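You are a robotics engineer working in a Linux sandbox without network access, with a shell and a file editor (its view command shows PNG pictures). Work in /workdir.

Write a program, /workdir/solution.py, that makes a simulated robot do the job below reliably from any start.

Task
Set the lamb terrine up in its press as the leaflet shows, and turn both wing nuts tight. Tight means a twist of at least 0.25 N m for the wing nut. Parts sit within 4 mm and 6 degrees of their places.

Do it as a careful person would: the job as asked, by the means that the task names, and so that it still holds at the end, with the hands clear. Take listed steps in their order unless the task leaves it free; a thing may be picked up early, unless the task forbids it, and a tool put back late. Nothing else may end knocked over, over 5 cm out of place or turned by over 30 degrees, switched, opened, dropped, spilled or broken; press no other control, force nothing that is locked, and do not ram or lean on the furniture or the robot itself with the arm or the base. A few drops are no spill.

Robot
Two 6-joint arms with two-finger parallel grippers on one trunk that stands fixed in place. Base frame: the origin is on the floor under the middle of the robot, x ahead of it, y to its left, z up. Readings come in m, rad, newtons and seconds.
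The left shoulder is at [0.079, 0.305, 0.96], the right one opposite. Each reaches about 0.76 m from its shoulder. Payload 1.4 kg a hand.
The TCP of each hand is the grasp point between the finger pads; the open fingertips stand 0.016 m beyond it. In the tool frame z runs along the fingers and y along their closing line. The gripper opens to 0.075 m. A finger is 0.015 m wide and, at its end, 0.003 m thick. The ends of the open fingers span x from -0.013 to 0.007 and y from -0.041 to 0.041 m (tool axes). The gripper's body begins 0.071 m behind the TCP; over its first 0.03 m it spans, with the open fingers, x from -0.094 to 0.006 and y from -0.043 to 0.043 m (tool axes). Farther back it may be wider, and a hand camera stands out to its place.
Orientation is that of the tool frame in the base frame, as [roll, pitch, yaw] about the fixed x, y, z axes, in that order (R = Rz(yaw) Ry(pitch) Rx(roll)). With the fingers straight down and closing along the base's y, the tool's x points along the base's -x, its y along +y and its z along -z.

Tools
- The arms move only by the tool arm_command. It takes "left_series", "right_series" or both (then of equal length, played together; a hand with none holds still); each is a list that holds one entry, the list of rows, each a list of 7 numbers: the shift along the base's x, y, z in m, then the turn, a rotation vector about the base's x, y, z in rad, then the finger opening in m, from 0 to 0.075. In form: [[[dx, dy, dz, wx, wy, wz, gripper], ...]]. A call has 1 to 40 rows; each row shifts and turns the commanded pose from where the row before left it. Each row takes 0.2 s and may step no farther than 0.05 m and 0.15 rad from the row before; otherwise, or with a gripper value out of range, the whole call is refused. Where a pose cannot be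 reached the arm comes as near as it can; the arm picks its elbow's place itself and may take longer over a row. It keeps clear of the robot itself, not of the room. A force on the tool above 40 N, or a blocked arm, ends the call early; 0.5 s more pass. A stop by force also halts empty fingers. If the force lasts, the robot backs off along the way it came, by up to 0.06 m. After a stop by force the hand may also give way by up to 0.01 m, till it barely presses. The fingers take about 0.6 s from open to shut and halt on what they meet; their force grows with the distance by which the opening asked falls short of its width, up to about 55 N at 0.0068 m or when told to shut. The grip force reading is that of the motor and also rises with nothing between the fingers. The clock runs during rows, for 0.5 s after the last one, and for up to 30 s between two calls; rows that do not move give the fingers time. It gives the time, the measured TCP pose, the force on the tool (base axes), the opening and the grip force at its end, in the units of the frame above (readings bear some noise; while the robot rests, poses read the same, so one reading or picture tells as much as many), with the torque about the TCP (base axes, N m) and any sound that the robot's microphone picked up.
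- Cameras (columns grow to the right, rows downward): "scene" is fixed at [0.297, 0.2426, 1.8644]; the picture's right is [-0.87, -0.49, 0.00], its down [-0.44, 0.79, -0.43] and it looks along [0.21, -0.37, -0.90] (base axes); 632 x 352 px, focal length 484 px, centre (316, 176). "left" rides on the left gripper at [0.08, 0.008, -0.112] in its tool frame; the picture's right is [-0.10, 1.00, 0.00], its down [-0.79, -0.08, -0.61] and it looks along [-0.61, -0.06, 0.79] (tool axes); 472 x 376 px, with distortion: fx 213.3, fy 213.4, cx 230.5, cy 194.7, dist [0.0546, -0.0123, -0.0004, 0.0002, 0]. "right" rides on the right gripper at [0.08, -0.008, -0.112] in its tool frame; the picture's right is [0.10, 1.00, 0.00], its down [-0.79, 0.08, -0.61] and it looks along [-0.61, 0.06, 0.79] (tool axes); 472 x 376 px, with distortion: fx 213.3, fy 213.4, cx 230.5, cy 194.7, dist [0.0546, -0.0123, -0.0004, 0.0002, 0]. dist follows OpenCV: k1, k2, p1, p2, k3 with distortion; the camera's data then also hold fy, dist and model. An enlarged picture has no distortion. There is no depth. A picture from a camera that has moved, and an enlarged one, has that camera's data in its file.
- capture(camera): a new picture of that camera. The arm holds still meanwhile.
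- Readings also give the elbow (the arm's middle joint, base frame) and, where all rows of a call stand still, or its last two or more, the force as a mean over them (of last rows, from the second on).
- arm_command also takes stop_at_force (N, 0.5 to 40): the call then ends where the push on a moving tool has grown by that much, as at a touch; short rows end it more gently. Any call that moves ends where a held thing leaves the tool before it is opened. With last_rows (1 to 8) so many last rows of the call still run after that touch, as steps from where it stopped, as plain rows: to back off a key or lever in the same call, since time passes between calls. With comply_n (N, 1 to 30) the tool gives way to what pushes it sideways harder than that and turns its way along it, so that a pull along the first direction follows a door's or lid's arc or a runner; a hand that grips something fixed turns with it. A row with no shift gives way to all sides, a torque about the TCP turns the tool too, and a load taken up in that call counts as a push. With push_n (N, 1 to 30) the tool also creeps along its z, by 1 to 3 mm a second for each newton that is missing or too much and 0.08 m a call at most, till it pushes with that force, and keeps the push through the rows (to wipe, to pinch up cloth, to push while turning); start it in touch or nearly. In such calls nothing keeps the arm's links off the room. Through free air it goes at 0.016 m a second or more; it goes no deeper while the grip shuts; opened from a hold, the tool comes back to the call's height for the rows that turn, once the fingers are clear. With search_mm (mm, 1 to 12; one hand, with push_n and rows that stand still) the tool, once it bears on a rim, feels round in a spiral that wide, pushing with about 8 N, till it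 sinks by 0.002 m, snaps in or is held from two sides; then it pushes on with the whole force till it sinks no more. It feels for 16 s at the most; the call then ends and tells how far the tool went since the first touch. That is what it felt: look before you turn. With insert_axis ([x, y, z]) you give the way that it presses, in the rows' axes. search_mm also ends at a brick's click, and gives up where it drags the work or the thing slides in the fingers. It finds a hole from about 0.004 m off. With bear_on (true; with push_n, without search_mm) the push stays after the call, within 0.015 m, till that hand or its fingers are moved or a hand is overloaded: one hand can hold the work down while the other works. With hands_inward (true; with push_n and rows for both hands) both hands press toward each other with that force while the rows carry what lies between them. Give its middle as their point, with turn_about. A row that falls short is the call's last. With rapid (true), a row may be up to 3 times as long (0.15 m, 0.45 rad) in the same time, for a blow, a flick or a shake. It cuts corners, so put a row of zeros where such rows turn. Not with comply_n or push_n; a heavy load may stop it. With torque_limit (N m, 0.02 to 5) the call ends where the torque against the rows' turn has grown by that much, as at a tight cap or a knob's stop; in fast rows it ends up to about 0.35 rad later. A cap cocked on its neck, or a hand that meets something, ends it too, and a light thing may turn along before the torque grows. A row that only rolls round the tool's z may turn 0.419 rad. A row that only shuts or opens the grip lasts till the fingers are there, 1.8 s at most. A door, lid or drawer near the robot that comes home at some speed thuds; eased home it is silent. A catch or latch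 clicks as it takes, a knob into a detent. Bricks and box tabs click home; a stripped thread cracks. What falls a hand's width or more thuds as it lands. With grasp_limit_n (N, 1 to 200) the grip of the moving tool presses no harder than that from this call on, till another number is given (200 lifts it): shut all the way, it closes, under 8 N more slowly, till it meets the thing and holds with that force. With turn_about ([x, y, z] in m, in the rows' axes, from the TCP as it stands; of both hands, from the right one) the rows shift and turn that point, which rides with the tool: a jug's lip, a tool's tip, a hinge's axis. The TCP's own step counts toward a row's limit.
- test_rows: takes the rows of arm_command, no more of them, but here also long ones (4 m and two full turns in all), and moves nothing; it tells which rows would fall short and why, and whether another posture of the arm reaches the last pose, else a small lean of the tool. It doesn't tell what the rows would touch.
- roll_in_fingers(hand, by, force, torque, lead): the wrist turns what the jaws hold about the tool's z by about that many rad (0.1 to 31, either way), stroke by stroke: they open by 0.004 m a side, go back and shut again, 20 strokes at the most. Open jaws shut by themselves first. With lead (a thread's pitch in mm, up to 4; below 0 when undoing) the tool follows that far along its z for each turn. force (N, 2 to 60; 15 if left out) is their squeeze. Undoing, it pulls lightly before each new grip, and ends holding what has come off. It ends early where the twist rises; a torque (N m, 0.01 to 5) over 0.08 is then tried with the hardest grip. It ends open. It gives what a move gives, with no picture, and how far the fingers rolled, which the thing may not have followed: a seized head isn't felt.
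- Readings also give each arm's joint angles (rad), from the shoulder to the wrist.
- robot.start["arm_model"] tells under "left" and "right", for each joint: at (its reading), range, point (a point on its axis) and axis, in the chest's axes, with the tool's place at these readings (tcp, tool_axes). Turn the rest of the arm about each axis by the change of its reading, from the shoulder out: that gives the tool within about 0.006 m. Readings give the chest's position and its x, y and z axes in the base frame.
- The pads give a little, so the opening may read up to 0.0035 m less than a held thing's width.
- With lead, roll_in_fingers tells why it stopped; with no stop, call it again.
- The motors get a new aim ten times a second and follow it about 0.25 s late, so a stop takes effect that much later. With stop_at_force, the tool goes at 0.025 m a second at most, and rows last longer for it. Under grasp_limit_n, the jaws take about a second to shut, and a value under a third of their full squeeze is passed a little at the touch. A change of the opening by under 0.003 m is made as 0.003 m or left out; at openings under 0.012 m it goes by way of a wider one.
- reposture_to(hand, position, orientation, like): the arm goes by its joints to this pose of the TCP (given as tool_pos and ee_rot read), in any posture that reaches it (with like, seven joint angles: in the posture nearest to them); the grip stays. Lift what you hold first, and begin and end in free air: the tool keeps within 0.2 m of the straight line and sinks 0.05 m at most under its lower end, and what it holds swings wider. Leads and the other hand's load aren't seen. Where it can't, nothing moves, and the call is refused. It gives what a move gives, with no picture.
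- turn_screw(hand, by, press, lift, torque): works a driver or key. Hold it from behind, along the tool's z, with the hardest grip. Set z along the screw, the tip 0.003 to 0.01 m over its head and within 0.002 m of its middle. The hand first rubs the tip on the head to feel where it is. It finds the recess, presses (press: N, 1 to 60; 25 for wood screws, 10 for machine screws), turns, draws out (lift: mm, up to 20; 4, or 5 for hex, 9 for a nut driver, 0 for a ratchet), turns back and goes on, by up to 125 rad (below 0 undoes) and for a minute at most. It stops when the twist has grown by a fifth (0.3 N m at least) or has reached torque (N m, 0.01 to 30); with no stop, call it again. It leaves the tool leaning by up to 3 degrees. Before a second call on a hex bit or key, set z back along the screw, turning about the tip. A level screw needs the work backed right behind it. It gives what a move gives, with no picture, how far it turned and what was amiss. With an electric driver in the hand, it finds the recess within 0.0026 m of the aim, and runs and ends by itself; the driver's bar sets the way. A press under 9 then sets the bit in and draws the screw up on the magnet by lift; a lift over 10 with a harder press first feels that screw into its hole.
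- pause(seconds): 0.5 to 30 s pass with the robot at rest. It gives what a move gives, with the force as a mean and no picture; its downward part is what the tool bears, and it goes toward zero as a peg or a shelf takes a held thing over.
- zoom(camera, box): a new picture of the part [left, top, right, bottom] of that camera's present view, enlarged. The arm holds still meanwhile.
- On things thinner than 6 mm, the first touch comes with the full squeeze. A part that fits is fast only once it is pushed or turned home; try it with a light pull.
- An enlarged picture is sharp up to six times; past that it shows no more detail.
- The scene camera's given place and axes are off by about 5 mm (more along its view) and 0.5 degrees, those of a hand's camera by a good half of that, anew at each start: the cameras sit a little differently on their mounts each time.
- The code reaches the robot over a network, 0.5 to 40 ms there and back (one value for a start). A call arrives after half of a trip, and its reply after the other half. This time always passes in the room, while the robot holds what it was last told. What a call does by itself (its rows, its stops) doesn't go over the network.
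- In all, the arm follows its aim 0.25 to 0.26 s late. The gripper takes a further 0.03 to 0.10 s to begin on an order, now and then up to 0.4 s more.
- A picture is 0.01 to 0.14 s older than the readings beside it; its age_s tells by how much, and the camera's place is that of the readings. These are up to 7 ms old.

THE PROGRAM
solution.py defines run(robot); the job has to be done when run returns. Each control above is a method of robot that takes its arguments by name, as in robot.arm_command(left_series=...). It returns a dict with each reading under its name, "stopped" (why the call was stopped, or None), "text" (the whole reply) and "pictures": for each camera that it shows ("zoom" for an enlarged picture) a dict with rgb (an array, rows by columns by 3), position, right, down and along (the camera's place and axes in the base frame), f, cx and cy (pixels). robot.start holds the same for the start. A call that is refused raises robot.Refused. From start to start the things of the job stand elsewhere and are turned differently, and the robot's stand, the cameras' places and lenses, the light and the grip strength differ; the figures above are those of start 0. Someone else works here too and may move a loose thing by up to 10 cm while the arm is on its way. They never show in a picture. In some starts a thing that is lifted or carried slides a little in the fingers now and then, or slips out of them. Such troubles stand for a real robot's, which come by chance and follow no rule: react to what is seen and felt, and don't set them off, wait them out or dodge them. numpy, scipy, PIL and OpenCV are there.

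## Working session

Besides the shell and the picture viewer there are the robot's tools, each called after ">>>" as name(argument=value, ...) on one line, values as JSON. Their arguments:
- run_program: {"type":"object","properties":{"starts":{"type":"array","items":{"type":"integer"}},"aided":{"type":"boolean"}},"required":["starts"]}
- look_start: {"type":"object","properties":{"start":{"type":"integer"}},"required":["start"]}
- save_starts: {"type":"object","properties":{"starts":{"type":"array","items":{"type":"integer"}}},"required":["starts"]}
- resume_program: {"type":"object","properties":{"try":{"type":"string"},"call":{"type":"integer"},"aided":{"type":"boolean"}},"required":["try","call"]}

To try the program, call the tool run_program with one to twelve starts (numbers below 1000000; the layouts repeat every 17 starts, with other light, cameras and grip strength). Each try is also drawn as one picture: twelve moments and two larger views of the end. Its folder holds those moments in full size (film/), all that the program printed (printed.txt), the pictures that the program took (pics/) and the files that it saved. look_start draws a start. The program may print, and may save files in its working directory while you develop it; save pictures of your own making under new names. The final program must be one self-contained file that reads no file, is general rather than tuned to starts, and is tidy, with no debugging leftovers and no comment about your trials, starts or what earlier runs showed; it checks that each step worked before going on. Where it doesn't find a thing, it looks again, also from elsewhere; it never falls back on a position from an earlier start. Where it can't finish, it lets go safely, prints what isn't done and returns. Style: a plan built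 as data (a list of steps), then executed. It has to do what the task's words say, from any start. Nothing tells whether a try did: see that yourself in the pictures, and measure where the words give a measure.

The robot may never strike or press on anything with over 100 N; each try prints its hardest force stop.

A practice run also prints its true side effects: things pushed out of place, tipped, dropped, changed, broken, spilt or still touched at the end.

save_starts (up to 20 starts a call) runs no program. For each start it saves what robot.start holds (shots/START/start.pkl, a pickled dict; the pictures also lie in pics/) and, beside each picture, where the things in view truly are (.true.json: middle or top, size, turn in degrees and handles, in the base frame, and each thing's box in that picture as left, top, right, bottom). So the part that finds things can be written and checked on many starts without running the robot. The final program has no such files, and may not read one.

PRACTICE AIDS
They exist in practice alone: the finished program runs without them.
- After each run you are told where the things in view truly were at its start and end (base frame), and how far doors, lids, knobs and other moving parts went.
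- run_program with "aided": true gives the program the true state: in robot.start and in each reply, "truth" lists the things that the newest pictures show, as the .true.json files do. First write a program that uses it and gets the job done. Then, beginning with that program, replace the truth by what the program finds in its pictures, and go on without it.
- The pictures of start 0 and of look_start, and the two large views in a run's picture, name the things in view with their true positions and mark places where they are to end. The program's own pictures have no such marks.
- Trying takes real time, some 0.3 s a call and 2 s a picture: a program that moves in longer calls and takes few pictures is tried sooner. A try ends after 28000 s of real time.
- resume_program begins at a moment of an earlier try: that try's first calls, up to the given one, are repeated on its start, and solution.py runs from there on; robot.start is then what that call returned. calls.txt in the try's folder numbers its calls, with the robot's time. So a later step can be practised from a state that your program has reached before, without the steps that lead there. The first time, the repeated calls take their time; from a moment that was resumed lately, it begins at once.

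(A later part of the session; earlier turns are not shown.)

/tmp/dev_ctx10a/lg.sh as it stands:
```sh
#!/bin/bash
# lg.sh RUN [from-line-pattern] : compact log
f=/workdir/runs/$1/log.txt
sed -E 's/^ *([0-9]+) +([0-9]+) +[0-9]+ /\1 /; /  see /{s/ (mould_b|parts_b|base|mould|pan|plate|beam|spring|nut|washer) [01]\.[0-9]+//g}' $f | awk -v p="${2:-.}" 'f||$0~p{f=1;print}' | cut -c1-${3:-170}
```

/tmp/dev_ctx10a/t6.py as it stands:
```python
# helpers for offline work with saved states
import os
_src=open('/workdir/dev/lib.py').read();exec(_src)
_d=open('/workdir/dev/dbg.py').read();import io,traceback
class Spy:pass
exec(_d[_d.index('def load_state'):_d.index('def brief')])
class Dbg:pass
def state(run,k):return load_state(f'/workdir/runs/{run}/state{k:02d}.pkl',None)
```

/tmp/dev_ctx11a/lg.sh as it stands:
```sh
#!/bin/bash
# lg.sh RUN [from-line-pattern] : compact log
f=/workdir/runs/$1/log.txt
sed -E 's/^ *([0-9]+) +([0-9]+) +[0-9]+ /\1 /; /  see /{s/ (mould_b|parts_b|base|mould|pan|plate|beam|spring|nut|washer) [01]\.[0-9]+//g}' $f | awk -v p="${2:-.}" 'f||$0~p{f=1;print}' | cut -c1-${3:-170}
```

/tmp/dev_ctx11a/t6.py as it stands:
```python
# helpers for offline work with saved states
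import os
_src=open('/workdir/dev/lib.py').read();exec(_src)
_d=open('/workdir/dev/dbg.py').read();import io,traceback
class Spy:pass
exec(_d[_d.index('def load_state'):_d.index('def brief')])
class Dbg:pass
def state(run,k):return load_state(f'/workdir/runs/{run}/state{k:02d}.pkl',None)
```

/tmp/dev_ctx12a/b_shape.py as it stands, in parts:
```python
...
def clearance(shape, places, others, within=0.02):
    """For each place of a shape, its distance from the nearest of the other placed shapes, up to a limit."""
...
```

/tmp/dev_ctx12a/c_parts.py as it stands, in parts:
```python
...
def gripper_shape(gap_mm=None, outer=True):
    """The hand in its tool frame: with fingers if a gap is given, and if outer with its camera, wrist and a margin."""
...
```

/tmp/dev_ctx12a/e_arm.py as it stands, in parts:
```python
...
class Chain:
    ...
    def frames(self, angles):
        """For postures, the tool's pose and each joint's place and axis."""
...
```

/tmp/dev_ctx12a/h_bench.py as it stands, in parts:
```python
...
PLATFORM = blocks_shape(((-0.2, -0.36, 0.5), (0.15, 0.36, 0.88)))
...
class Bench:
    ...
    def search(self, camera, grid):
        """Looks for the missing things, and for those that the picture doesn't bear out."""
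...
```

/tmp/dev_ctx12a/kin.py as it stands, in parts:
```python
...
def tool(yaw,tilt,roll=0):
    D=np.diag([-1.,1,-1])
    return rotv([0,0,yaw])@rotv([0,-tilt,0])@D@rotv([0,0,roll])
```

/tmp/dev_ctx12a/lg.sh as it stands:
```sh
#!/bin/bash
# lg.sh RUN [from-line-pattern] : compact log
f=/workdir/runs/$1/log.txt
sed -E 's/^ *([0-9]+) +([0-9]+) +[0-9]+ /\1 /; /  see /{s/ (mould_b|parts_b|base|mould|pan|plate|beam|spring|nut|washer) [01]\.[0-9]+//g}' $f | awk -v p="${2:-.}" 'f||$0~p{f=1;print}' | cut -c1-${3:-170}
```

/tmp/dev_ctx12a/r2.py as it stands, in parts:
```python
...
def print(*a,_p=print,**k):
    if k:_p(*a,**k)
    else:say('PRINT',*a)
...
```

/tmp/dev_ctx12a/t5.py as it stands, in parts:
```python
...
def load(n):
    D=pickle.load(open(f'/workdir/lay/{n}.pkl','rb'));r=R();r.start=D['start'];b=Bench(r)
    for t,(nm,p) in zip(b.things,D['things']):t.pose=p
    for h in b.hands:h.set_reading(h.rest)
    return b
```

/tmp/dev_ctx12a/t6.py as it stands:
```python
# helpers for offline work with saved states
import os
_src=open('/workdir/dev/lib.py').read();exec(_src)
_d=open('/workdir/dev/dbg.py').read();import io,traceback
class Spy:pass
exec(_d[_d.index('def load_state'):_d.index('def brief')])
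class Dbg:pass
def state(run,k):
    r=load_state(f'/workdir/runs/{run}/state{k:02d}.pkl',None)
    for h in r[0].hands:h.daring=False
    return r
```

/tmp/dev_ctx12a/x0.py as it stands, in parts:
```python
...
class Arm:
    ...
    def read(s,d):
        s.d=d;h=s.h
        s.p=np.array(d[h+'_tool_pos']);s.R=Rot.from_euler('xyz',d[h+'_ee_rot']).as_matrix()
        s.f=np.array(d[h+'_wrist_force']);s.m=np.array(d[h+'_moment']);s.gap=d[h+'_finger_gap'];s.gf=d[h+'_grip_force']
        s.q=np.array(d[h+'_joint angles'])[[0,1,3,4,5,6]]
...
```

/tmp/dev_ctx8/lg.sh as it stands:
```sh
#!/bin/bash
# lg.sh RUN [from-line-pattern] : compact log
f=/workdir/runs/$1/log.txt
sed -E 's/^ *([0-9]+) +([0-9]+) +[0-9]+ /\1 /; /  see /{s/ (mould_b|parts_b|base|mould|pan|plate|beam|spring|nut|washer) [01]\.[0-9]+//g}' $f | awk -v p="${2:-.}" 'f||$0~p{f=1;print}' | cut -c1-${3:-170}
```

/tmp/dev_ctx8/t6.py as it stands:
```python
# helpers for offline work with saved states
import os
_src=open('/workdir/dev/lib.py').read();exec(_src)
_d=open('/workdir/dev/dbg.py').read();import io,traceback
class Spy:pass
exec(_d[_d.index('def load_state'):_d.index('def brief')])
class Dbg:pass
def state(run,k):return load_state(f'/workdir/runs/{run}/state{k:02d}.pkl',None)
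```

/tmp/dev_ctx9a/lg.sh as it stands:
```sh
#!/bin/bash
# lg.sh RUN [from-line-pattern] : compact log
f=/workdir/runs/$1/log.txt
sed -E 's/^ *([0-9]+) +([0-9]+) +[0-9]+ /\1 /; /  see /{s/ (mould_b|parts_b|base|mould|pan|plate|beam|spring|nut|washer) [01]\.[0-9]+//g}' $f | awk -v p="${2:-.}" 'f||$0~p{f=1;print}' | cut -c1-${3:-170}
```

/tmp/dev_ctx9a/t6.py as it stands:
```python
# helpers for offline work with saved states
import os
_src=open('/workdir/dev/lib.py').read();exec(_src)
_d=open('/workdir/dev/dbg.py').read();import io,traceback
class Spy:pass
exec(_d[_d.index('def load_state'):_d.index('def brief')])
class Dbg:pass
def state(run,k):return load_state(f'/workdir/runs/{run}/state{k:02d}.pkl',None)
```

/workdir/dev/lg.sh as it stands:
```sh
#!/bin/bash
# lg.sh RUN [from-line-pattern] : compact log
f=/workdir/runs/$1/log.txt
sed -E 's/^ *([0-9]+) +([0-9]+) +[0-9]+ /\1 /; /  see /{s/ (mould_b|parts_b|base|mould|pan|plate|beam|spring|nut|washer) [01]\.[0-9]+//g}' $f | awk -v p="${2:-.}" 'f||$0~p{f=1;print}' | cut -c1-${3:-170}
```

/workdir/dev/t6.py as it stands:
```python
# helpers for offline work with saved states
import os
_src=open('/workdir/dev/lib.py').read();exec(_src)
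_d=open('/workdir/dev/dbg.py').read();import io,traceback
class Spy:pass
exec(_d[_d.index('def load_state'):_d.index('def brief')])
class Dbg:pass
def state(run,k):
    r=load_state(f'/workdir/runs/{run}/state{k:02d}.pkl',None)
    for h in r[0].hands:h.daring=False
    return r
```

```bash
cd /workdir/dev; sed -n 1,200p i_plan.py; python - <<'E'
import pickle,numpy as np
np.set_printoptions(precision=3,suppress=True,linewidth=200)
M=pickle.load(open('../runs/027_start64/moves.pkl','rb'))
for m in M:
    if 594<=m['n']<=598 or m['n'] in(622,623,625,653,654):print(m['n'],m['h'],'aim',m['aim'],'q',m['q'],'gap %.1f'%(m['gap']*1e3),m['f'],m['rows'])
E
```

```text
# ---------------------------------------------------------------- planning

# For each part: how high it sits above the foot of the base, and how far above that it meets its guides and is in them.
Seat = collections.namedtuple("Seat", "height entry guided")
SEATS = {"pan": Seat(0.025, 0.006, 0.0018), "mould": Seat(0.03, 0.004, 0.0018), "plate": Seat(0.076, 0.014, 0.008),
         "beam": Seat(0.112, 0.06, 0.044), "spring": Seat(0.128, 0.044, 0.038), "washer": Seat(0.158, 0.014, 0.008),
         "nut": Seat(0.161, 0.011, 0.009)}
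HOVER = 0.04
ELBOW_ROOM = 0.012
# The price of going into the margins that are otherwise kept, which only a daring hand does.
STRAIN = 6.0
STILL = np.eye(4)
# A move is a pair of poses: the tool is moved by the first in the base frame and by the second in its own.
TAKING = [(STILL, STILL), (STILL, pose(-UP * HOVER)), (pose(UP * HOVER), STILL), (STILL, pose(-UP * HOVER / 2))]


class Station:
    """A place at which a thing is taken or put, with the price of doing so by each hand, variant and grasp."""

    def __init__(self, hands, kind, grasps, place, moves, obstacles, skews=(), rocks=(), symmetries=None):
        self.hands, self.grasps, self.place, self.moves, self.obstacles = hands, grasps, place, moves, obstacles
        self.load = kind.load if kind else 0.0
        # A choice among grasps leaves some reach to spare for the one grasp that comes of it.
        self.spare, self.daring = 0.04 if len(grasps) > 1 else 0.005, hands[0].daring
        self.symmetries = kind.symmetries if symmetries is None else symmetries
        slacks = np.array([ORIGIN] + [axis * sign * angle * DEG for axis, angles in ((X_AXIS, skews), (Y_AXIS, rocks))
                                      for angle in angles for sign in (1, -1)])
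        holds = np.array([grasp.tool for grasp in grasps])
        pivots = pose(np.array([grasp.pinch for grasp in grasps]))
        holds = holds @ pivots @ pose(ORIGIN, Rotation.from_rotvec(slacks).as_matrix())[:, None] @ inverse(pivots)
        self.tools = (place @ self.symmetries[:, None, None] @ holds).reshape(-1, len(grasps), 4, 4)
        hull = gripper_shape(round(grasps[0].opening / MM)).hull
        above = (self.tools[..., 2, :3] @ hull.T).min(-1) + self.tools[..., 2, 3] > TABLE + MM - 2 * MM * self.daring
        slack_prices = np.tile(np.linalg.norm(slacks * [4, 2.5, 0], axis=1), len(self.symmetries))[:, None]
        self.prices = np.array([slack_prices + self.reach_prices(hand, above) for hand in hands])
        self.checked = np.zeros(len(grasps), bool)

    def reach_prices(self, hand, usable):
        distances = np.linalg.norm((self.tools[..., :3, 3] - hand.chain.foot)[..., :2], axis=-1)
        margins, least = np.where(usable & (distances < 0.8), np.inf, -1), self.spare - 0.035 * self.daring
        for outer, inner in self.moves:
            open_ = margins > least
            margins[open_] = np.minimum(margins[open_], hand.postures(outer @ self.tools[open_] @ inner, self.load)[1])
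        prices = 0.7 * np.exp((0.04 - np.maximum(margins, least)) / 0.06) + distances + STRAIN * (margins < self.spare)
        return np.where(margins > least, prices, np.inf)

    def check(self, grasp):
        """Adds the price of coming near to other things with this grasp."""
        variants = np.flatnonzero(np.isfinite(self.prices[:, :, grasp]).any(0))
        tools = np.concatenate([outer @ self.tools[variants, grasp] @ inner for outer, inner in self.moves])
        gripper = round(self.grasps[grasp].opening / MM)
        tips, body = (clearance(shape, tools, self.obstacles, 0.015).reshape(len(self.moves), -1).min(0)
                      for shape in (gripper_shape(gripper, False), gripper_shape()))
        price = 0.6 * np.maximum(0, 1 - tips / 0.006) ** 2 + (1 - body / 0.015) ** 2
        lack = np.maximum((self.spare / 40 - tips) / 0.0015, (self.spare / 20 - body) / 0.0035)
        self.prices[:, variants, grasp] += np.where(lack < self.daring, price + (STRAIN + lack) * (lack > 0), np.inf)
        self.checked[grasp] = True

    def table(self):
        """The price for each hand and grasp."""
        return self.prices.min(1)

    def best(self):
        """The cheapest hand and grasp, by their numbers, or None."""
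        while True:
            table = self.table() + [grasp.cost for grasp in self.grasps]
            hand, grasp = np.unravel_index(table.argmin(), table.shape)
            if not np.isfinite(table[hand, grasp]):
                return None
            if self.checked[grasp]:
                return hand, grasp
            self.check(grasp)

    def choice(self, hand, grasp):
        """The best tool pose for this hand and grasp, and the symmetry of the thing that goes with it."""
        variant = self.prices[hand, :, grasp].argmin()
        return self.tools[variant, grasp], self.symmetries[variant * len(self.symmetries) // len(self.tools)]


def seat_place(base, name, side=0):
    return base @ pose((side * POST, 0, SEATS[name].height))


def seat_station(hands, thing, grasps, place, obstacles):
    """Where a part goes down into its seat; a nut also has to be turned by half a turn at a time."""
    up = place[:3, 2]
    moves = [(pose(up * rise), STILL) for rise in np.linspace(SEATS[thing.name].entry + 0.015, 0, 4)]
    symmetries = thing.kind.symmetries
    if thing.name == "nut":
        symmetries = np.array([turned(UP * yaw) for yaw in np.arange(0, 360, 10) * DEG])
        moves += [(pose(up * rise) @ turned(-up * angle * DEG, place[:3, 3]), STILL)
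                  for angle in (181, -6, 90, 45, 135) for rise in (0.012, -0.008)]
    return Station(hands, thing.kind, grasps, place, moves, obstacles, symmetries=symmetries)


def press_before(bench, site, name):
    """The base at a site, with the parts that come before the named one."""
    earlier = list(SEATS)[:list(SEATS).index(name)]
    return [(bench.base.shape, site)] + [(bench.named(part)[0].shape, seat_place(site, part, side)) for part in earlier
                                         for side in ((1, -1) if len(bench.named(part)) > 1 else (0,))]


def reach(bench, points):
    """How far the points lie from the nearer arm."""
    return np.min([np.linalg.norm((points - hand.chain.foot)[..., :2], axis=-1) for hand in bench.hands], axis=0)


def spots(bench, thing, reserved, movable=()):
    """Places on the boards and behind them at which the thing may be set down.

    Each comes with its price and with those of the movable things that would have to leave it first."""
    kind, boards = thing.kind, bench.floors()[:2]
    middle = (bench.boards[0].centre() + bench.boards[1].centre()) / 2
    grid = np.meshgrid(np.arange(-0.09, 0.1 if kind.small else 0.26, 0.0125), np.arange(-0.3, 0.3, 0.0125), 0.0)
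    tops = np.stack(grid, -1).reshape(-1, 3) + middle
    tops[:, 2] = ground(boards, tops)
    fixed = reserved + bench.solids([thing, *bench.boards, *movable]) + [(FITTINGS, boards[1][1])] + bench.surroundings()
    rests = kind.rests[:1 + kind.small]
    found = []
    for lie in lies(kind, rests, (30 if kind.small else 22.5) * DEG):
        places = shifted(lie, tops)
        feet = apply(places, kind.shape.middle + (kind.shape.hull - kind.shape.middle) * (1.3 if kind.small else 0.4))
        on_board = (ground(boards, feet.reshape(-1, 3)).reshape(len(places), -1) > TABLE + BOARD / 2).all(1)
        places = places[on_board | (tops[:, 0] > middle[0]) & (clearance(kind.shape, places, boards) > 0.01)]
        for other in fixed:
            places = places[clearance(kind.shape, places, [other], ELBOW_ROOM) >= ELBOW_ROOM]
        gaps = np.array([clearance(kind.shape, places, others, 0.03) for others in
                         [fixed] + [[(other.shape, other.place())] for other in movable]])
        blocked = gaps < ELBOW_ROOM
        prices = 0.5 * (1 - np.where(blocked, 0.03, gaps).min(0) / 0.03) + 2.5 * blocked.sum(0)
        prices += np.interp(reach(bench, places[:, :3, 3]), (0.47, 0.56, 0.76), (0, 0.4, 4)) + 1.5 * (kind.round and lie[2, 2] < 0.5)
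        for _ in range(10):
            if np.isfinite(prices).any():
                best = prices.argmin()
                found.append((prices[best], places[best], list(itertools.compress(movable, blocked[1:, best]))))
                prices[np.linalg.norm(places[:, :2, 3] - places[best, :2, 3], axis=1) < 0.04] = np.inf
    beam = bench.named("beam")[0]
    if kind.small and beam.seat:
        top = flat_pose(*beam.centre() + UP * 0.008, yaw_of(beam.place()))
        found += [(0.2, top @ pose(X_AXIS * x) @ lie, []) for x in (-0.05, 0, 0.05) for lie in lies(kind, rests[:1], 30 * DEG)]
    return sorted(found, key=lambda spot: spot[0])


def station_at(bench, thing, place, obstacles, putting=False):
    """A station at which the thing lies loose."""
    kind = thing.kind
    return Station(bench.hands, kind, kind.grasps, place, TAKING, obstacles, kind.skews,
                   kind.rocks if putting and place[2, 2] > 0.9 else ())


def can_take(bench, thing, without=()):
    return station_at(bench, thing, thing.place(), bench.obstacles([thing, *without])).best() is not None


def cheapest(start, goal, stops=()):
    """The cheapest way from one station to another, with up to two of the stops (put, take, price) on the way.

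    Returns its price and its visits, each a station with the numbers of the hand and the grasp."""
    costs = np.array([grasp.cost for grasp in start.grasps])
    while True:
        tables = [goal.table() + costs]
        if stops:
            puts, takes = (np.array([stop[k].table() for stop in stops]) for k in (0, 1))
            puts += np.array([stop[2] for stop in stops])[:, None, None] + 1.0 + costs
            onward = []
            for _ in range(2):
                onward.append((takes + tables[-1]).reshape(len(stops), -1))
                tables.append((puts + onward[-1].min(1)[:, None, None]).min(0))
        totals = (start.table() + np.array(tables)).reshape(len(tables), -1)
        count, hold = np.unravel_index(totals.argmin(), totals.shape)
        if not np.isfinite(totals[count, hold]):
            return np.inf, None
        visits = [(start, divmod(hold, len(costs)))]
        for level in range(count - 1, -1, -1):
            stop = (puts[(slice(None), *visits[-1][1])] + onward[level].min(1)).argmin()
            visits += [(stops[stop][0], visits[-1][1]), (stops[stop][1], divmod(onward[level][stop].argmin(), len(costs)))]
        visits.append((goal, visits[-1][1]))
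        unchecked = [(station, grasp) for station, (_, grasp) in visits if not station.checked[grasp]]
        if not unchecked:
            return totals[count, hold], visits
        for station, grasp in unchecked:
            station.check(grasp)


def route(bench, thing, goal):
    """The first leg of the cheapest way to bring a thing to a station.

    Returns the hand, the grasp, its tool pose and the station to go to."""
    obstacles = bench.obstacles([thing])
    start = station_at(bench, thing, thing.place(), obstacles)
    price, visits = cheapest(start, goal)
    if price > 3.5 and start.best():
        price, visits = cheapest(start, goal, [
            (station_at(bench, thing, place, obstacles, True), station_at(bench, thing, place, obstacles), crowding)
            for crowding, place, _ in spots(bench, thing, [])])
    if visits is None:
        raise Trouble(f"there is no way to bring the {thing.name} to its place")
    hand, grasp = visits[0][1]
    tool, symmetry = start.choice(hand, grasp)
    grasp = thing.kind.grasps[grasp]
596 right aim [ 0.777  0.572  0.187 -0.759 -0.002  1.581] q [ 0.778  0.571  0.177 -0.752  0.     1.581] gap 56.6 [0.6, 1.0, 0.1] 2
597 right aim [ 0.955  0.374  0.9   -1.847 -0.681 -0.768] q [ 0.943  0.388  0.845 -1.763 -0.636 -0.626] gap 56.6 [0.4, 0.5, -0.2] 32
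598 right aim [ 0.955  0.374  0.9   -1.847 -0.681 -0.768] q [ 0.943  0.388  0.845 -1.763 -0.636 -0.626] gap 56.6 [1.9, 0.9, -1.7] 4
622 right aim [ 0.777  0.568  0.195 -0.761 -0.003  1.577] q [ 0.772  0.564  0.186 -0.745  0.007  1.571] gap 56.6 [0.4, -1.9, 0.7] 2
623 right aim [ 0.96   0.375  0.898 -1.848 -0.678 -0.767] q [ 0.943  0.387  0.842 -1.763 -0.627 -0.595] gap 56.6 [0.5, 1.3, -0.9] 32
625 right aim [ 0.96   0.375  0.898 -1.848 -0.678 -0.767] q [ 0.941  0.385  0.847 -1.767 -0.628 -0.602] gap 56.6 [0.2, 1.3, 0.2] 4
653 right aim [ 0.777  0.568  0.194 -0.761 -0.002  1.576] q [ 0.775  0.557  0.207 -0.768 -0.002  1.575] gap 56.6 [-0.7, 0.3, 0.7] 2
654 right aim [ 0.96   0.374  0.899 -1.846 -0.678 -0.768] q [ 0.939  0.39   0.832 -1.734 -0.603 -0.525] gap 56.6 [1.1, 0.3, -0.5] 32
```

```bash
cd /workdir/dev; export OMP_NUM_THREADS=1 OPENBLAS_NUM_THREADS=1; grep -h "RESYNC" ../runs/02[5-7]_*/log.txt /dev/null -H | awk '{print}' | python -c "
import sys,re
for l in sys.stdin:
    m=re.search(r'\[(.*?)\]',l);v=[abs(float(x)) for x in m.group(1).replace('-',' -').split()]
    if max(v)>60 and 'start64' not in l:print(l.strip()[8:170])
" | head -20; cat > /tmp/q.py <<'E'
exec(open('/workdir/dev/t6.py').read())
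b=state('027_start64',9)[0];h=b.hands[1]
print(h.chain.limits.T, h.chain.links)
for q in ([0.955,0.374,0.9,-1.847,-0.681,-0.768],[0.943,0.388,0.845,-1.763,-0.636,-0.626],[0.939,0.39,0.832,-1.734,-0.603,-0.525]):
    t,p,a=h.chain.frames(np.array(q));print(p[2:],t[:3,3],t[:3,2],'cam',(t@h.camera.pose)[:3,3])
# nearest approach of wrist joints to the robot in all runs
pts=[]
for f in glob.glob('/workdir/runs/02[5-7]_*/moves.pkl'):
    M=pickle.load(open(f,'rb'))
    for m in M:
        hh=b.hands[m['h']=='right'];t,p,a=hh.chain.frames(m['q'])
        if np.abs(m['aim']-m['q']).max()<.04:pts.append(np.r_[p[3],p[4],m['q']])
pts=np.array(pts);print(len(pts))
k=(pts[:,0]<.2)&(pts[:,2]<.98)&(abs(pts[:,1])<.3)
print(np.unique(pts[k].round(2),axis=0)[::max(1,k.sum()//25)])
k=(pts[:,9]<-1.7)&(abs(pts[:,10])>.45)
print(np.unique(pts[k].round(1),axis=0)[:,6:][::max(1,k.sum()//25)])
E
python /tmp/q.py
```

```text
025_start16/log.txt: 636   781  1490 RESYNC left [   50.    45.   111.  -201.  -308. -1721.] moved [ 1.  1.  0. -1. -0. -1.]
025_start16/log.txt: 638   782  1492 RESYNC left [   50.    45.   111.  -200.  -308. -1721.] moved [0. 0. 0. 0. 0. 0.]
025_start16/log.txt: 640   784  1493 RESYNC left [   50.    45.   111.  -200.  -308. -1721.] moved [0. 0. 0. 0. 0. 0.]
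025_start16/log.txt: 648   793  1507 RESYNC left [-879.  642. -237.  -85.  663. -893.] moved [-1.  0. -0.  0.  0. -1.]
025_start16/log.txt: 649   796  1510 RESYNC left [-764.  654. -258.   78.  672. -493.] moved [0. 0. 0. 0. 0. 0.] REFUSED
025_start16/log.txt: 650   797  1511 RESYNC left [-739.  629. -252.   84.  656. -472.] moved [0. 0. 0. 0. 0. 0.] REFUSED
025_start16/log.txt: 656   802  1518 RESYNC left [1669.    3. -779.  744.  195. -268.] moved [0. 0. 0. 0. 0. 0.] REFUSED
[[-2.583 -1.536 -1.536 -3.107 -1.536 -2.059]
 [ 3.019  2.059  1.484 -0.035  1.536  2.059]] [[ 0.02   0.     0.041]
 [ 0.    -0.     0.264]
 [ 0.245  0.     0.06 ]
 [ 0.    -0.    -0.074]
 [ 0.     0.     0.   ]
 [-0.044  0.    -0.166]]
[[ 0.127 -0.205  1.206]
 [ 0.202 -0.1    0.989]
 [ 0.225 -0.067  0.927]
 [ 0.225 -0.067  0.927]] [ 0.322 -0.07   0.785] [ 0.757 -0.02  -0.653] cam [ 0.188 -0.078  0.798]
[[ 0.13  -0.203  1.204]
 [ 0.211 -0.091  0.993]
 [ 0.233 -0.061  0.929]
 [ 0.233 -0.061  0.929]] [ 0.322 -0.071  0.783] [ 0.72  -0.02  -0.694] cam [ 0.191 -0.091  0.805]
[[ 0.131 -0.203  1.204]
 [ 0.214 -0.09   0.994]
 [ 0.235 -0.061  0.93 ]
 [ 0.235 -0.061  0.93 ]] [ 0.32  -0.073  0.781] [ 0.696 -0.009 -0.718] cam [ 0.192 -0.102  0.81 ]
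14213
[[ 0.14 -0.03  0.95  0.16  0.04  0.94  1.29  0.6   0.74 -2.79 -1.11 -0.15]
 [ 0.15 -0.04  0.96  0.18  0.02  0.94  1.22  0.57  0.79 -2.64 -1.2  -0.2 ]
 [ 0.16 -0.09  0.96  0.2  -0.02  0.96  1.11  0.48  0.94 -2.99 -0.88 -0.03]
 [ 0.16 -0.09  0.96  0.2  -0.02  0.96  1.12  0.5   0.94 -3.05 -0.89 -0.03]
 [ 0.16 -0.02  0.96  0.19  0.04  0.94  1.22  0.59  0.69 -2.56 -0.98 -0.29]
 [ 0.17 -0.11  0.94  0.21 -0.05  0.94  1.04  0.54  1.01 -3.1  -0.66 -0.02]
 [ 0.17 -0.11  0.95  0.2  -0.04  0.95  1.06  0.5   1.01 -3.11 -0.72 -0.02]
 [ 0.17 -0.11  0.95  0.2  -0.04  0.96  1.07  0.49  1.01 -3.09 -0.72 -0.02]
 [ 0.17 -0.11  0.95  0.21 -0.05  0.95  1.05  0.48  1.02 -3.1  -0.68 -0.05]
 [ 0.17 -0.11  0.95  0.21 -0.04  0.95  1.05  0.51  1.01 -3.09 -0.67  0.01]
 [ 0.17 -0.11  0.96  0.2  -0.04  0.96  1.07  0.45  1.01 -3.03 -0.72 -0.01]
 [ 0.17 -0.1   0.95  0.21 -0.04  0.95  1.06  0.5   1.   -3.06 -0.71 -0.04]
 [ 0.17 -0.09  0.98  0.2  -0.02  0.96  1.1   0.41  0.93 -2.68 -0.58 -0.12]
 [ 0.17 -0.02  0.95  0.2   0.05  0.94  1.19  0.65  0.66 -2.78 -1.01 -0.13]
 [ 0.17 -0.02  0.96  0.2   0.05  0.95  1.19  0.62  0.65 -2.74 -1.01 -0.13]
 [ 0.18  0.02  0.98  0.21  0.08  0.95  1.2   0.64  0.47 -2.3  -1.16 -0.35]
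 [ 0.18  0.02  0.98  0.21  0.08  0.95  1.2   0.64  0.48 -2.33 -1.17 -0.33]
 [ 0.18  0.02  0.98  0.21  0.08  0.95  1.2   0.64  0.48 -2.31 -1.16 -0.34]
 [ 0.19 -0.05  0.97  0.22  0.01  0.94  1.09  0.55  0.74 -2.53 -1.   -0.31]
 [ 0.19 -0.05  0.97  0.22  0.01  0.95  1.09  0.52  0.74 -2.5  -1.   -0.31]
 [ 0.19 -0.04  0.95  0.22  0.02  0.93  1.12  0.61  0.72 -2.65 -1.1  -0.16]
 [ 0.19 -0.04  0.96  0.22  0.02  0.94  1.12  0.59  0.72 -2.63 -1.1  -0.16]
 [ 0.19 -0.02  0.96  0.23  0.05  0.94  1.13  0.63  0.61 -2.59 -0.96 -0.2 ]
 [ 0.2  -0.07  0.97  0.24 -0.01  0.96  1.03  0.5   0.8  -2.65 -0.51 -0.12]
 [ 0.2  -0.07  0.98  0.23 -0.    0.96  1.04  0.47  0.79 -2.62 -0.52 -0.12]
 [ 0.2   0.06  0.98  0.22  0.12  0.95  1.2   0.76  0.25 -2.25 -1.14 -0.28]]
[[ 1.2  0.3  1.  -2.6 -0.9 -0.3]
 [ 1.   0.5  1.  -3.1 -0.7 -0. ]
 [ 1.   0.4  0.8 -2.5 -0.9 -0.3]
 [ 1.1  0.3  1.  -2.6 -0.8 -0.2]
 [ 0.9  0.4  0.7 -2.3 -0.8 -0.3]
 [ 1.2  0.6  0.7 -2.7 -1.  -0.1]
 [ 1.2  0.6  0.5 -2.3 -1.2 -0.3]
 [ 1.   0.7  0.5 -2.6 -0.9 -0.2]
 [ 1.1  0.7  0.1 -2.  -1.  -0.3]
 [-0.7  0.2  1.2 -2.6  1.2  0.4]
 [ 0.1 -0.2  1.2 -1.9 -0.7 -0.6]
 [-0.9  0.8  0.3 -1.8  0.6  0.5]]
```

```bash
cd /workdir/runs/027_start64; ls film; ls pics | tail -8
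```

```text
00_0s.png
01_68s.png
02_106s.png
03_169s.png
04_223s.png
05_267s.png
06_369s.png
07_461s.png
08_646s.png
09_811s.png
10_856s.png
11_946s.png
768_zoom.json
768_zoom.png
769_zoom.json
769_zoom.png
773_zoom.json
773_zoom.png
774_zoom.json
774_zoom.png
```

```bash
cd /workdir/dev; export OMP_NUM_THREADS=1 OPENBLAS_NUM_THREADS=1; cat > /tmp/q.py <<'E'
exec(open('/workdir/dev/t6.py').read())
b=state('027_start64',9)[0];h=b.hands[1]
print(h.trunk.error)
def cl(hh,Q):return clearance(gripper_shape(56),hh.chain.tool(np.array(Q)),[(PLATFORM,np.eye(4))],.06)
print(cl(h,([0.955,0.374,0.9,-1.847,-0.681,-0.768],[0.943,0.388,0.845,-1.763,-0.636,-0.626],[0.939,0.39,0.832,-1.734,-0.603,-0.525])))
for hh in b.hands:
  Q=[]
  for f in glob.glob('/workdir/runs/02[5-7]_*/moves.pkl'):
    for m in pickle.load(open(f,'rb')):
        if m['h']==hh.name and np.abs(m['aim']-m['q']).max()<.04:Q.append(m['q'])
  c=np.concatenate([cl(hh,q) for q in np.array_split(np.array(Q),20)]);o=np.argsort(c)[:400:25];print(c[o]*1e3);print(hh.chain.tool(np.array(Q)[o[:4]])[:,:3,3])
E
python /tmp/q.py; sed -n 200,371p i_plan.py
```

```text
[ 0.004 -0.003 -0.004  0.001 -0.024  0.012]
[0.009 0.008 0.005]
[14.71  31.332 36.715 41.803 45.405 49.169 51.854 60.    60.    60.    60.    60.    60.    60.    60.    60.   ]
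[[0.247 0.01  0.76 ]
 [0.39  0.205 0.888]
 [0.423 0.29  0.865]
 [0.374 0.187 0.853]]
[ 2.197 14.008 19.072 21.774 25.17  28.922 32.628 34.788 36.767 40.079 43.264 44.909 46.914 49.55  51.689 54.322]
[[ 0.309  0.005  0.897]
 [ 0.361  0.08   0.892]
 [ 0.41  -0.074  0.775]
 [ 0.421  0.081  0.878]]
    grasp = thing.kind.grasps[grasp]
    return bench.hands[hand], grasp.moved(symmetry @ grasp.tool), tool, visits[1][0]


def fetch_price(bench, site, thing, place, without=()):
    """The price of fetching a part from this place when its turn has come."""
    order = list(SEATS)
    gone = [other for other in bench.things[3:] if order.index(other.name) < order.index(thing.name)]
    press = press_before(bench, site, thing.name)
    start = station_at(bench, thing, place, bench.obstacles([thing, bench.base, *gone, *without]) + press)
    goal = start if thing.kind.small else seat_station(bench.hands, thing, thing.kind.grasps,
                                                       seat_place(site, thing.name), press)
    return cheapest(start, goal)[0]


def plan_parking(bench, site, movers, room, waiting=()):
    """Moves the movers out of the room, in thought, and whatever lies where they are to go. Returns the moves or None."""
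    if not movers:
        return []
    thing, poses = movers[0], [other.pose for other in bench.things]
    movable = [other for other in bench.loose() if other is not thing and other not in waiting]
    starts = functools.cache(lambda *gone: station_at(bench, thing, thing.place(), bench.obstacles([thing, *gone])))
    if not starts().best():
        return None
    queue = [(price - 2.3 * sum(other in movers for other in blockers), False, place, blockers)
             for price, place, blockers in spots(bench, thing, room, movable if len(waiting) < 3 else ())]
    tries = 0
    while queue and tries < (2 if waiting else 4):
        price, weighed, place, blockers = queue.pop(np.argmin([entry[0] for entry in queue]))
        if not weighed:
            there = cheapest(starts(*blockers), station_at(bench, thing, place, bench.obstacles([thing, *blockers]), True))[0]
            back = fetch_price(bench, site, thing, place, movers + blockers) if np.isfinite(there) else np.inf
            if np.isfinite(back):
                queue.append((price + there + back - 4, True, place, blockers))
            continue
        tries += 1
        first = plan_parking(bench, site, blockers, room + [(thing.shape, place)], [*waiting, thing])
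        if first is not None:
            thing.pose, done = place, [other for other, _ in first]
            rest = plan_parking(bench, site, [other for other in movers[1:] if other not in done], room,
                                [*waiting, thing, *done])
            if rest is not None:
                return first + [(thing, place)] + rest
        for other, old in zip(bench.things, poses):
            other.pose = old
    return None


def post_holds(bench, path, hands, without=()):
    """Each hand's tool pose in the base's frame, for taking its post along a path of the base; None if one can't."""
    base, start = bench.base, path[0]
    moves = [(place @ inverse(start), inner) for place in path[[0, -1]] for inner in (STILL, pose(-UP * HOVER))]
    moves += [(place @ inverse(start), STILL) for place in path[1:-1]]
    holds = {}
    for hand in hands:
        symmetry = base.kind.symmetries[[int(hand.side * start[1, 0] < 0)]]
        station = Station([hand], base.kind, base.kind.grasps, start, moves, bench.obstacles([base, *without]),
                          symmetries=symmetry)
        best = station.best()
        if best is None:
            return None
        holds[hand] = inverse(start) @ station.choice(*best)[0]
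    return holds


def plan_carry(bench, site, without=()):
    """The poses through which both hands carry the base to a site, and their holds; None if they can't."""
    base, start = bench.base, bench.base.place()
    site = min(site @ base.kind.symmetries, key=lambda place: np.linalg.norm(difference(place, start)))
    for lift in np.arange(0.05, 0.125, 0.005):
        top_a, top_b = (flat_pose(*place[:2, 3], TABLE + lift, yaw_of(place)) for place in (start, site))
        across = line(top_a, top_b, 0.03)
        if clearance(base.shape, lifted(across, -0.024), bench.obstacles([base, *without])).min() > 0.008:
            path = np.array([start, top_a, *across, site])
            holds = post_holds(bench, path, bench.hands, without)
            return holds and (path, holds)
    return None


def plan_shove(bench):
    """The poses through which the nearer hand alone slides the base lengthwise toward the robot's middle, and its hold."""
    base, start = bench.base, bench.base.place()
    hand = bench.hands[int(start[1, 3] < 0)]
    way = start[:3, 0] * -np.sign(start[1, 0] * start[1, 3])
    for length in min(abs(start[1, 3]) + 0.02, 0.12) * np.array([1, 0.75, 0.5]):
        site = shifted(start, way * length)
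        path = np.array([start, lifted(start, 0.012), lifted(site, 0.012), site])
        holds = post_holds(bench, path, [hand])
        if holds and clearance(base.shape, line(start, site, 0.01), bench.solids([base])).min() > 0.003:
            return path, holds
    return None


def footing(bench, places):
    """For places of the base, how far each foot stands inside the edge of a board, and each post behind its front."""
    points = apply(places, np.r_[FEET, [(POST, 0, 0), (-POST, 0, 0)]])
    inside = np.array([board.shape.high - np.abs(apply(inverse(board.place()), points)) for board in bench.boards])
    feet, posts = inside[:, :, :4, :2], inside[:, :, 4:]
    return np.c_[feet.min(-1).max(0), (posts[..., 0] - np.minimum(posts[..., 1], 0)).min(0)]


def stance(bench, site):
    """How the base stands at a site: with its front feet off the boards it leans a little toward the robot."""
    leans = footing(bench, site[None])[0, :2].max() < 0
    return turned(Y_AXIS * -2.2 * DEG * leans, site[:3, 3]) @ site


def within_reach(bench, site):
    """Whether every part can be put into the press at this site."""
    return all(seat_station(bench.hands, thing, thing.kind.grasps, seat_place(site, thing.name, side),
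                            press_before(bench, site, thing.name)).best() for thing, side in turns(bench))


def sites(bench):
    """Places on the boards at which the base stands safely and near enough, with their prices."""
    middle = (bench.boards[0].centre() + bench.boards[1].centre()) / 2
    heading = wrap(yaw_of(bench.boards[0].place()), np.pi)
    places = np.array([flat_pose(middle[0] + x, middle[1] + y, TABLE + BOARD, heading + (90 + yaw) * DEG) for x, y, yaw in
                       itertools.product(np.arange(-0.1, 0.08, 0.004), np.arange(-0.18, 0.2, 0.008), (0, -4, 4))])
    feet, reaches = footing(bench, places), reach(bench, apply(places, [(x, 0, 0) for x in (POST, -POST, 0)]))
    usable = (feet[:, 2:] > [0.012, 0.012, 0.023, 0.023]).all(1) & (reaches < [0.475, 0.475, 0.52]).all(1)
    places, feet, reaches = places[usable], feet[usable], reaches[usable]
    gaps = clearance(bench.base.shape, places, [(FITTINGS, bench.boards[1].place())] + bench.surroundings(), 0.016)
    # With its front feet off the board the base still stands, but it leans; with only one of them off it rocks.
    prices = np.select([feet[:, :2].min(1) > 0.012, feet[:, :2].max(1) < -0.01], [0, 1.5], 2.5) + 25 * np.ptp(feet[:, :2], axis=1)
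    prices += np.maximum(0, reaches - 0.42) @ [15, 15, 8] + 50 * np.maximum(0, 0.022 - feet[:, :4].min(1).clip(0.012))
    prices += 100 * (np.maximum(0, 0.029 - feet[:, 4:].min(1)) + 0.016 - gaps)
    return places[gaps > 0.008], prices[gaps > 0.008]


def plan_site(bench, site, movers):
    """The things that have to leave before the press can be built at a site, each with its spot; None if it can't be."""
    carry, standing = plan_carry(bench, site, movers), stance(bench, site)
    if not (carry and within_reach(bench, shifted(standing, 0.006 * X_AXIS))):
        return None
    shut_in = [thing for thing in bench.loose() if thing not in movers and thing.kind.small
               and np.isinf(fetch_price(bench, standing, thing, thing.place(), movers)) and can_take(bench, thing, movers)]
    movers, (path, holds) = movers + shut_in, carry
    if not all(can_take(bench, thing, movers) for thing in movers):
        return None
    starts = [station_at(bench, thing, thing.place(), bench.obstacles(movers)) for thing in shut_in]
    room = [(bench.base.shape, site)] + [(gripper_shape(45), path[k] @ hold) for k in (0, -1) for hold in holds.values()]
    room += [(gripper_shape(30), start.choice(*start.best())[0]) for start in starts]
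    poses = [thing.pose for thing in bench.things]
    moves = plan_parking(bench, standing, movers, room)
    carry = moves is not None and plan_carry(bench, site)
    for thing, old in zip(bench.things, poses):
        thing.pose = old
    return moves if carry else None


def choose_site(bench):
    """A place at which the press can be built, and the things that have to leave first, with their spots; or None."""
    (places, prices), loose, hull = sites(bench), bench.loose(), bench.base.shape.hull
    gaps = np.array([clearance(bench.base.shape, places, [(thing.shape, thing.place())], 0.03) for thing in loose])
    blocking = gaps < 0.8 * ELBOW_ROOM
    prices += np.array([0.7 if thing.kind.small else 1.0 for thing in loose]) @ np.where(blocking, 1, 0.5 - gaps / 0.06)
    for _ in range(25):
        if np.isfinite(prices).any():
            best = prices.argmin()
            moves = plan_site(bench, places[best], list(itertools.compress(loose, blocking[:, best])))
            if moves is not None:
                return places[best], moves
            prices[np.linalg.norm(apply(places, hull) - apply(places[best], hull), axis=2).max(1) < 0.012] = np.inf
    return None


def turns(bench):
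    """Each part with the side of the base that it goes to."""
    return [(thing, side) for name in SEATS for thing, side in zip(bench.named(name), (1, -1) if name in STOCK[7:] else (0,))]
```

```bash
cd /workdir/dev; ./lg.sh ../runs/027_start61 "" 330 | awk '$1>=470 && $1<=577' | grep -vE "settle|misfit" | head -50;  python - <<'E'
import pickle,numpy as np
np.set_printoptions(precision=3,suppress=True,linewidth=200)
M=pickle.load(open('../runs/027_start61/moves.pkl','rb'))
for m in M:
    if 573<=m['n']<=577:print(m['n'],m['h'],'aim',m['aim'],'q',m['q'],'gap %.1f'%(m['gap']*1e3),m['f'],m['rows'])
E
```

```text
473   shut [0.0]
475   see 126 right f1293 z2.1 *spring 0.54(-15 -15 5|58/90)
480   shut [0.0]
480 PRINT put the second spring on: the fingers missed the spring
480 STATE 7 call 480
480 STEP put the second spring on 1
480 free left
481 free right
493   see 127 scene f1934 z3.7
493   see 128 scene f1934 z3.4
493 take spring
493 inspect spring
495 RESYNC right [  3.  -9.  27. -25.   3.   1.] moved [-3. -1. -0.  1.  0.  0.] 
498   see 129 right f1279 z2.3 *spring 0.51(-4 -3 4|67/90)
500   see 130 right f1295 z0.3 *spring 0.59(-6 -5 7|55/90)
502   see 131 right f1246 z2.2 *spring 0.22(-6 -5 7|55/90)
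504   see 132 right f1247 z0.9 *spring 0.58(-2 0 -0|90/90)
504   crossing [array([-0.19, -0.79,  0.58]), array([ 0.73, -0.69, -0.  ])] rays 49 None
509   see 133 left f1279 z3.5 *spring 0.81(-0 0 -0|90/90)
510   crossing [array([ 0.73, -0.69, -0.  ]), array([ 0.73, -0.69,  0.  ])] rays 70 [ 0.73 -0.69  0.01]
510 route spring
510    -> right lean 13 w18 [546 -31 751 t167 y-43] to [375 16 868 t0 y89]
516   see 134 right f1278 z0.8 *spring 0.72(-1 0 -0|90/90)
518   see 135 right f1243 z0.8 *spring 0.66(-1 0 -0|90/90)
522   see 136 right f1120 z1.5 *spring 0.67(-1 0 -0|90/90)
527   shut [17.2]
529   see 137 right f1086 z0.7 *spring 0.60(-1 0 0|90/90)
529 insert spring -1
531   see 138 right f337 z1.9 *base 0.78(-2 -0 -0|0/0)
532   see 139 right f1000 z0.5 *spring 0.50(0 -2 1|180/179)
533   see 140 right f784 z0.6 *spring 0.50(1 -2 2|179/179)
535   see 141 right f685 z2.1 *spring 0.50(1 -1 2|179/179)
536   see 142 right f587 z0.7 *spring 0.55(1 -1 2|179/179)
540   see 143 right f756 z0.8 *spring 0.50(1 -2 1|179/178)
541   see 144 right f651 z0.6 *spring 0.46(1 -2 1|178/178)
553   rub True 1 44.0(from 44.9) 40.7(1,1) 40.7(1,1)
556   feel_in None 25 49.1(0,1) 49.1(0,1) 49.7(1,-0) 47.8(1,-0) 46.6(1,-1) 45.4(-0,-0) 45.3(0,-1) 44.9(-0,-1) 40.7(1,1) 40.7(1,1) 39.9(1,-1) 39.5(2,-1) 37.4(2,-0)
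557   see 145 right f927 z1.8 *spring 0.44(1 -1 2|173/178)
558   see 146 right f773 z0.7 *spring 0.51(0 -1 3|168/178)
576   slide_down True 19 38.7(-1,2) 29.6(0,-1) 29.5(1,-1) 29.2(1,-1) 29.1(1,-1) 31.8(3,1) 30.4(2,1) 26.9(2,-0) 25.3(2,0) 25.2(2,-1) 24.2(3,-0) 21.8(2,-0) 18.7(3,-0) 18.2(2,-1) 16.4(2,-2) 16.6(2,-2) 16.0(2,-2) 9.2(1,-1) 4.1(1,-2)
576 PRINT put the second spring on: row 1 steps farther than a row can; nothing moved
576 STATE 8 call 576
576 STEP put the second spring on 2
576 free left
577 free right
573 right aim [ 1.06   0.534  0.995 -3.092 -0.711 -0.025] q [ 1.062  0.52   1.001 -3.105 -0.716 -0.024] gap 17.2 [-1.9, -1.9, 3.6] 1
574 right aim [ 1.048  0.518  1.01  -3.092 -0.661  0.014] q [ 1.048  0.507  1.012 -3.092 -0.666  0.012] gap 17.2 [-0.4, 0.3, 1.1] 5
575 right aim [ 1.042  0.526  1.012 -3.092 -0.66  -0.023] q [ 1.045  0.522  1.011 -3.089 -0.666 -0.016] gap 17.2 [-0.1, -1.0, 1.2] 1
576 right aim [ 1.042  0.537  1.009 -3.092 -0.66  -0.024] q [ 1.043  0.54   1.01  -3.099 -0.666 -0.021] gap 17.2 [-2.0, -2.1, 2.0] 1
577 left aim [ 1.41   0.004  0.175 -0.18   0.009 -0.001] q [ 1.415  0.003  0.187 -0.192  0.004 -0.011] gap 75.2 [0.8, 0.0, -0.4] 2
```

```bash
cd /workdir/dev; ./lg.sh ../runs/027_start0 "" 200 | awk '($1>=63 && $1<=78) || ($1>=100 && $1<=114) || ($1>=232 && $1<=243)|| ($1>=391 && $1<=409)' | grep -vE "TEXT|misfit"; grep -c "held thing left" ../runs/02[5-7]_*/log.txt | grep -v ":0"
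```

```text
63   see 15 right f303 z2.2 *base 0.72(13 1 1|0/0)
63 choose_site
63    -> site [456 -47 740 t0 y94] [('mould', '[450 -273 740 t0 y90]'), ('plate', '[450 139 740 t0 y0]'), ('nut', '[525 -283 747 t90 y180]')]
63 park mould [450 -273 740 t0 y90]
63 take mould
63 route mould
63    -> right lean 40 w58 [487 35 791 t140 y-86] to [450 -273 740 t0 y90]
66   see 16 right f400 z1.8 *mould 0.79(12 2 0|0/0)
68   see 17 right f503 z2.0 *mould 0.75(12 2 0|0/0)
68   settle -0.4 -0.7 2.7 a0.3 > 0x > -0.4 -0.7 2.7 a0.3
70   see 18 right f463 z1.1 *mould 0.75(12 2 0|0/0)
72   settle -0.7 -0.1 2.1 a0.3 > 2x > 0.2 0.1 0.4 a0.2
73   shut [57.8]
75   see 19 right f359 z1.4 *mould 0.83(12 1 -0|1/1)
75 set_down mould [450 -273 740 t0 y90]
76 STOPPED stopped in row 9 (right hand): the held thing left the tool; the commanded pose is now the measured one
76 PRINT stand the base within reach: a move was stopped: stopped in row 9 (right hand): the held thing left the tool; the commanded pose is now the measured one
76 STATE 1 call 76
76 STEP stand the base within reach 1
76 free left
77 free right
78   shut [0.0]
100   see 23 right f425 z1.9 *mould 0.77(11 1 -4|0/3)
100 choose_site
100 carry_base
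103   see 24 right f344 z1.2 *base 0.82(13 1 -0|0/0)
105   see 25 right f318 z2.0 *base 0.86(13 1 -0|0/0)
106   settle -1.7 -1.6 3.8 a0.3 > 1x > 0.1 -0.9 -0.1 a0.4
107   shut [7.3]
109   bear 0.0 dz [-0.61]
112   see 26 right f322 z1.8 *base 0.32(22 3 0|2/0)
114 PRINT stand the base within reach: the base isn't where it was put
114 STATE 2 call 114
114 STEP stand the base within reach 2
114 free left
235   settle 3.1 0.6 14.7 a1.6 2.6 -0.0 7.7 a0.9 > 4x > -1.1 -1.0 -4.7 a0.5 -0.4 -0.2 -2.1 a0.3
236   shut [7.3, 7.3]
238   bear 0.0 dz [-0.1   0.03]
241   see 55 left f346 z1.5 *base 0.79(16 -0 0|0/0)
242   see 56 right f362 z2.2 *base 0.45(15 1 0|0/0)
395   see 91 right f415 z2.2 *mould 0.84(15 2 -0|0/0)
397   see 92 right f508 z1.6 *mould 0.74(15 2 -0|0/0)
398   settle 2.4 1.5 3.7 a0.5 > 1x > -1.0 0.1 0.1 a0.2
400   see 93 right f456 z1.7 *mould 0.74(15 2 -0|0/0)
403   settle -0.3 -1.2 0.3 a0.2 > 3x > 0.4 -0.1 -0.3 a0.2
404   shut [57.8]
406   see 94 right f333 z3.1 *mould 0.84(14 0 1|1/1)
406 insert mould 0
407 STOPPED stopped in row 5 (right hand): the held thing left the tool; the commanded pose is now the measured one
407 PRINT set the mould in the pan: a move was stopped: stopped in row 5 (right hand): the held thing left the tool; the commanded pose is now the measured one
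407 STATE 6 call 407
407 STEP set the mould in the pan 1
407 free left
408 free right
409   shut [0.0]
../runs/025_start11/log.txt:3
../runs/025_start9/log.txt:3
../runs/026_start39/log.txt:3
../runs/027_start0/log.txt:6
../runs/027_start58/log.txt:6
../runs/027_start60/log.txt:2
```

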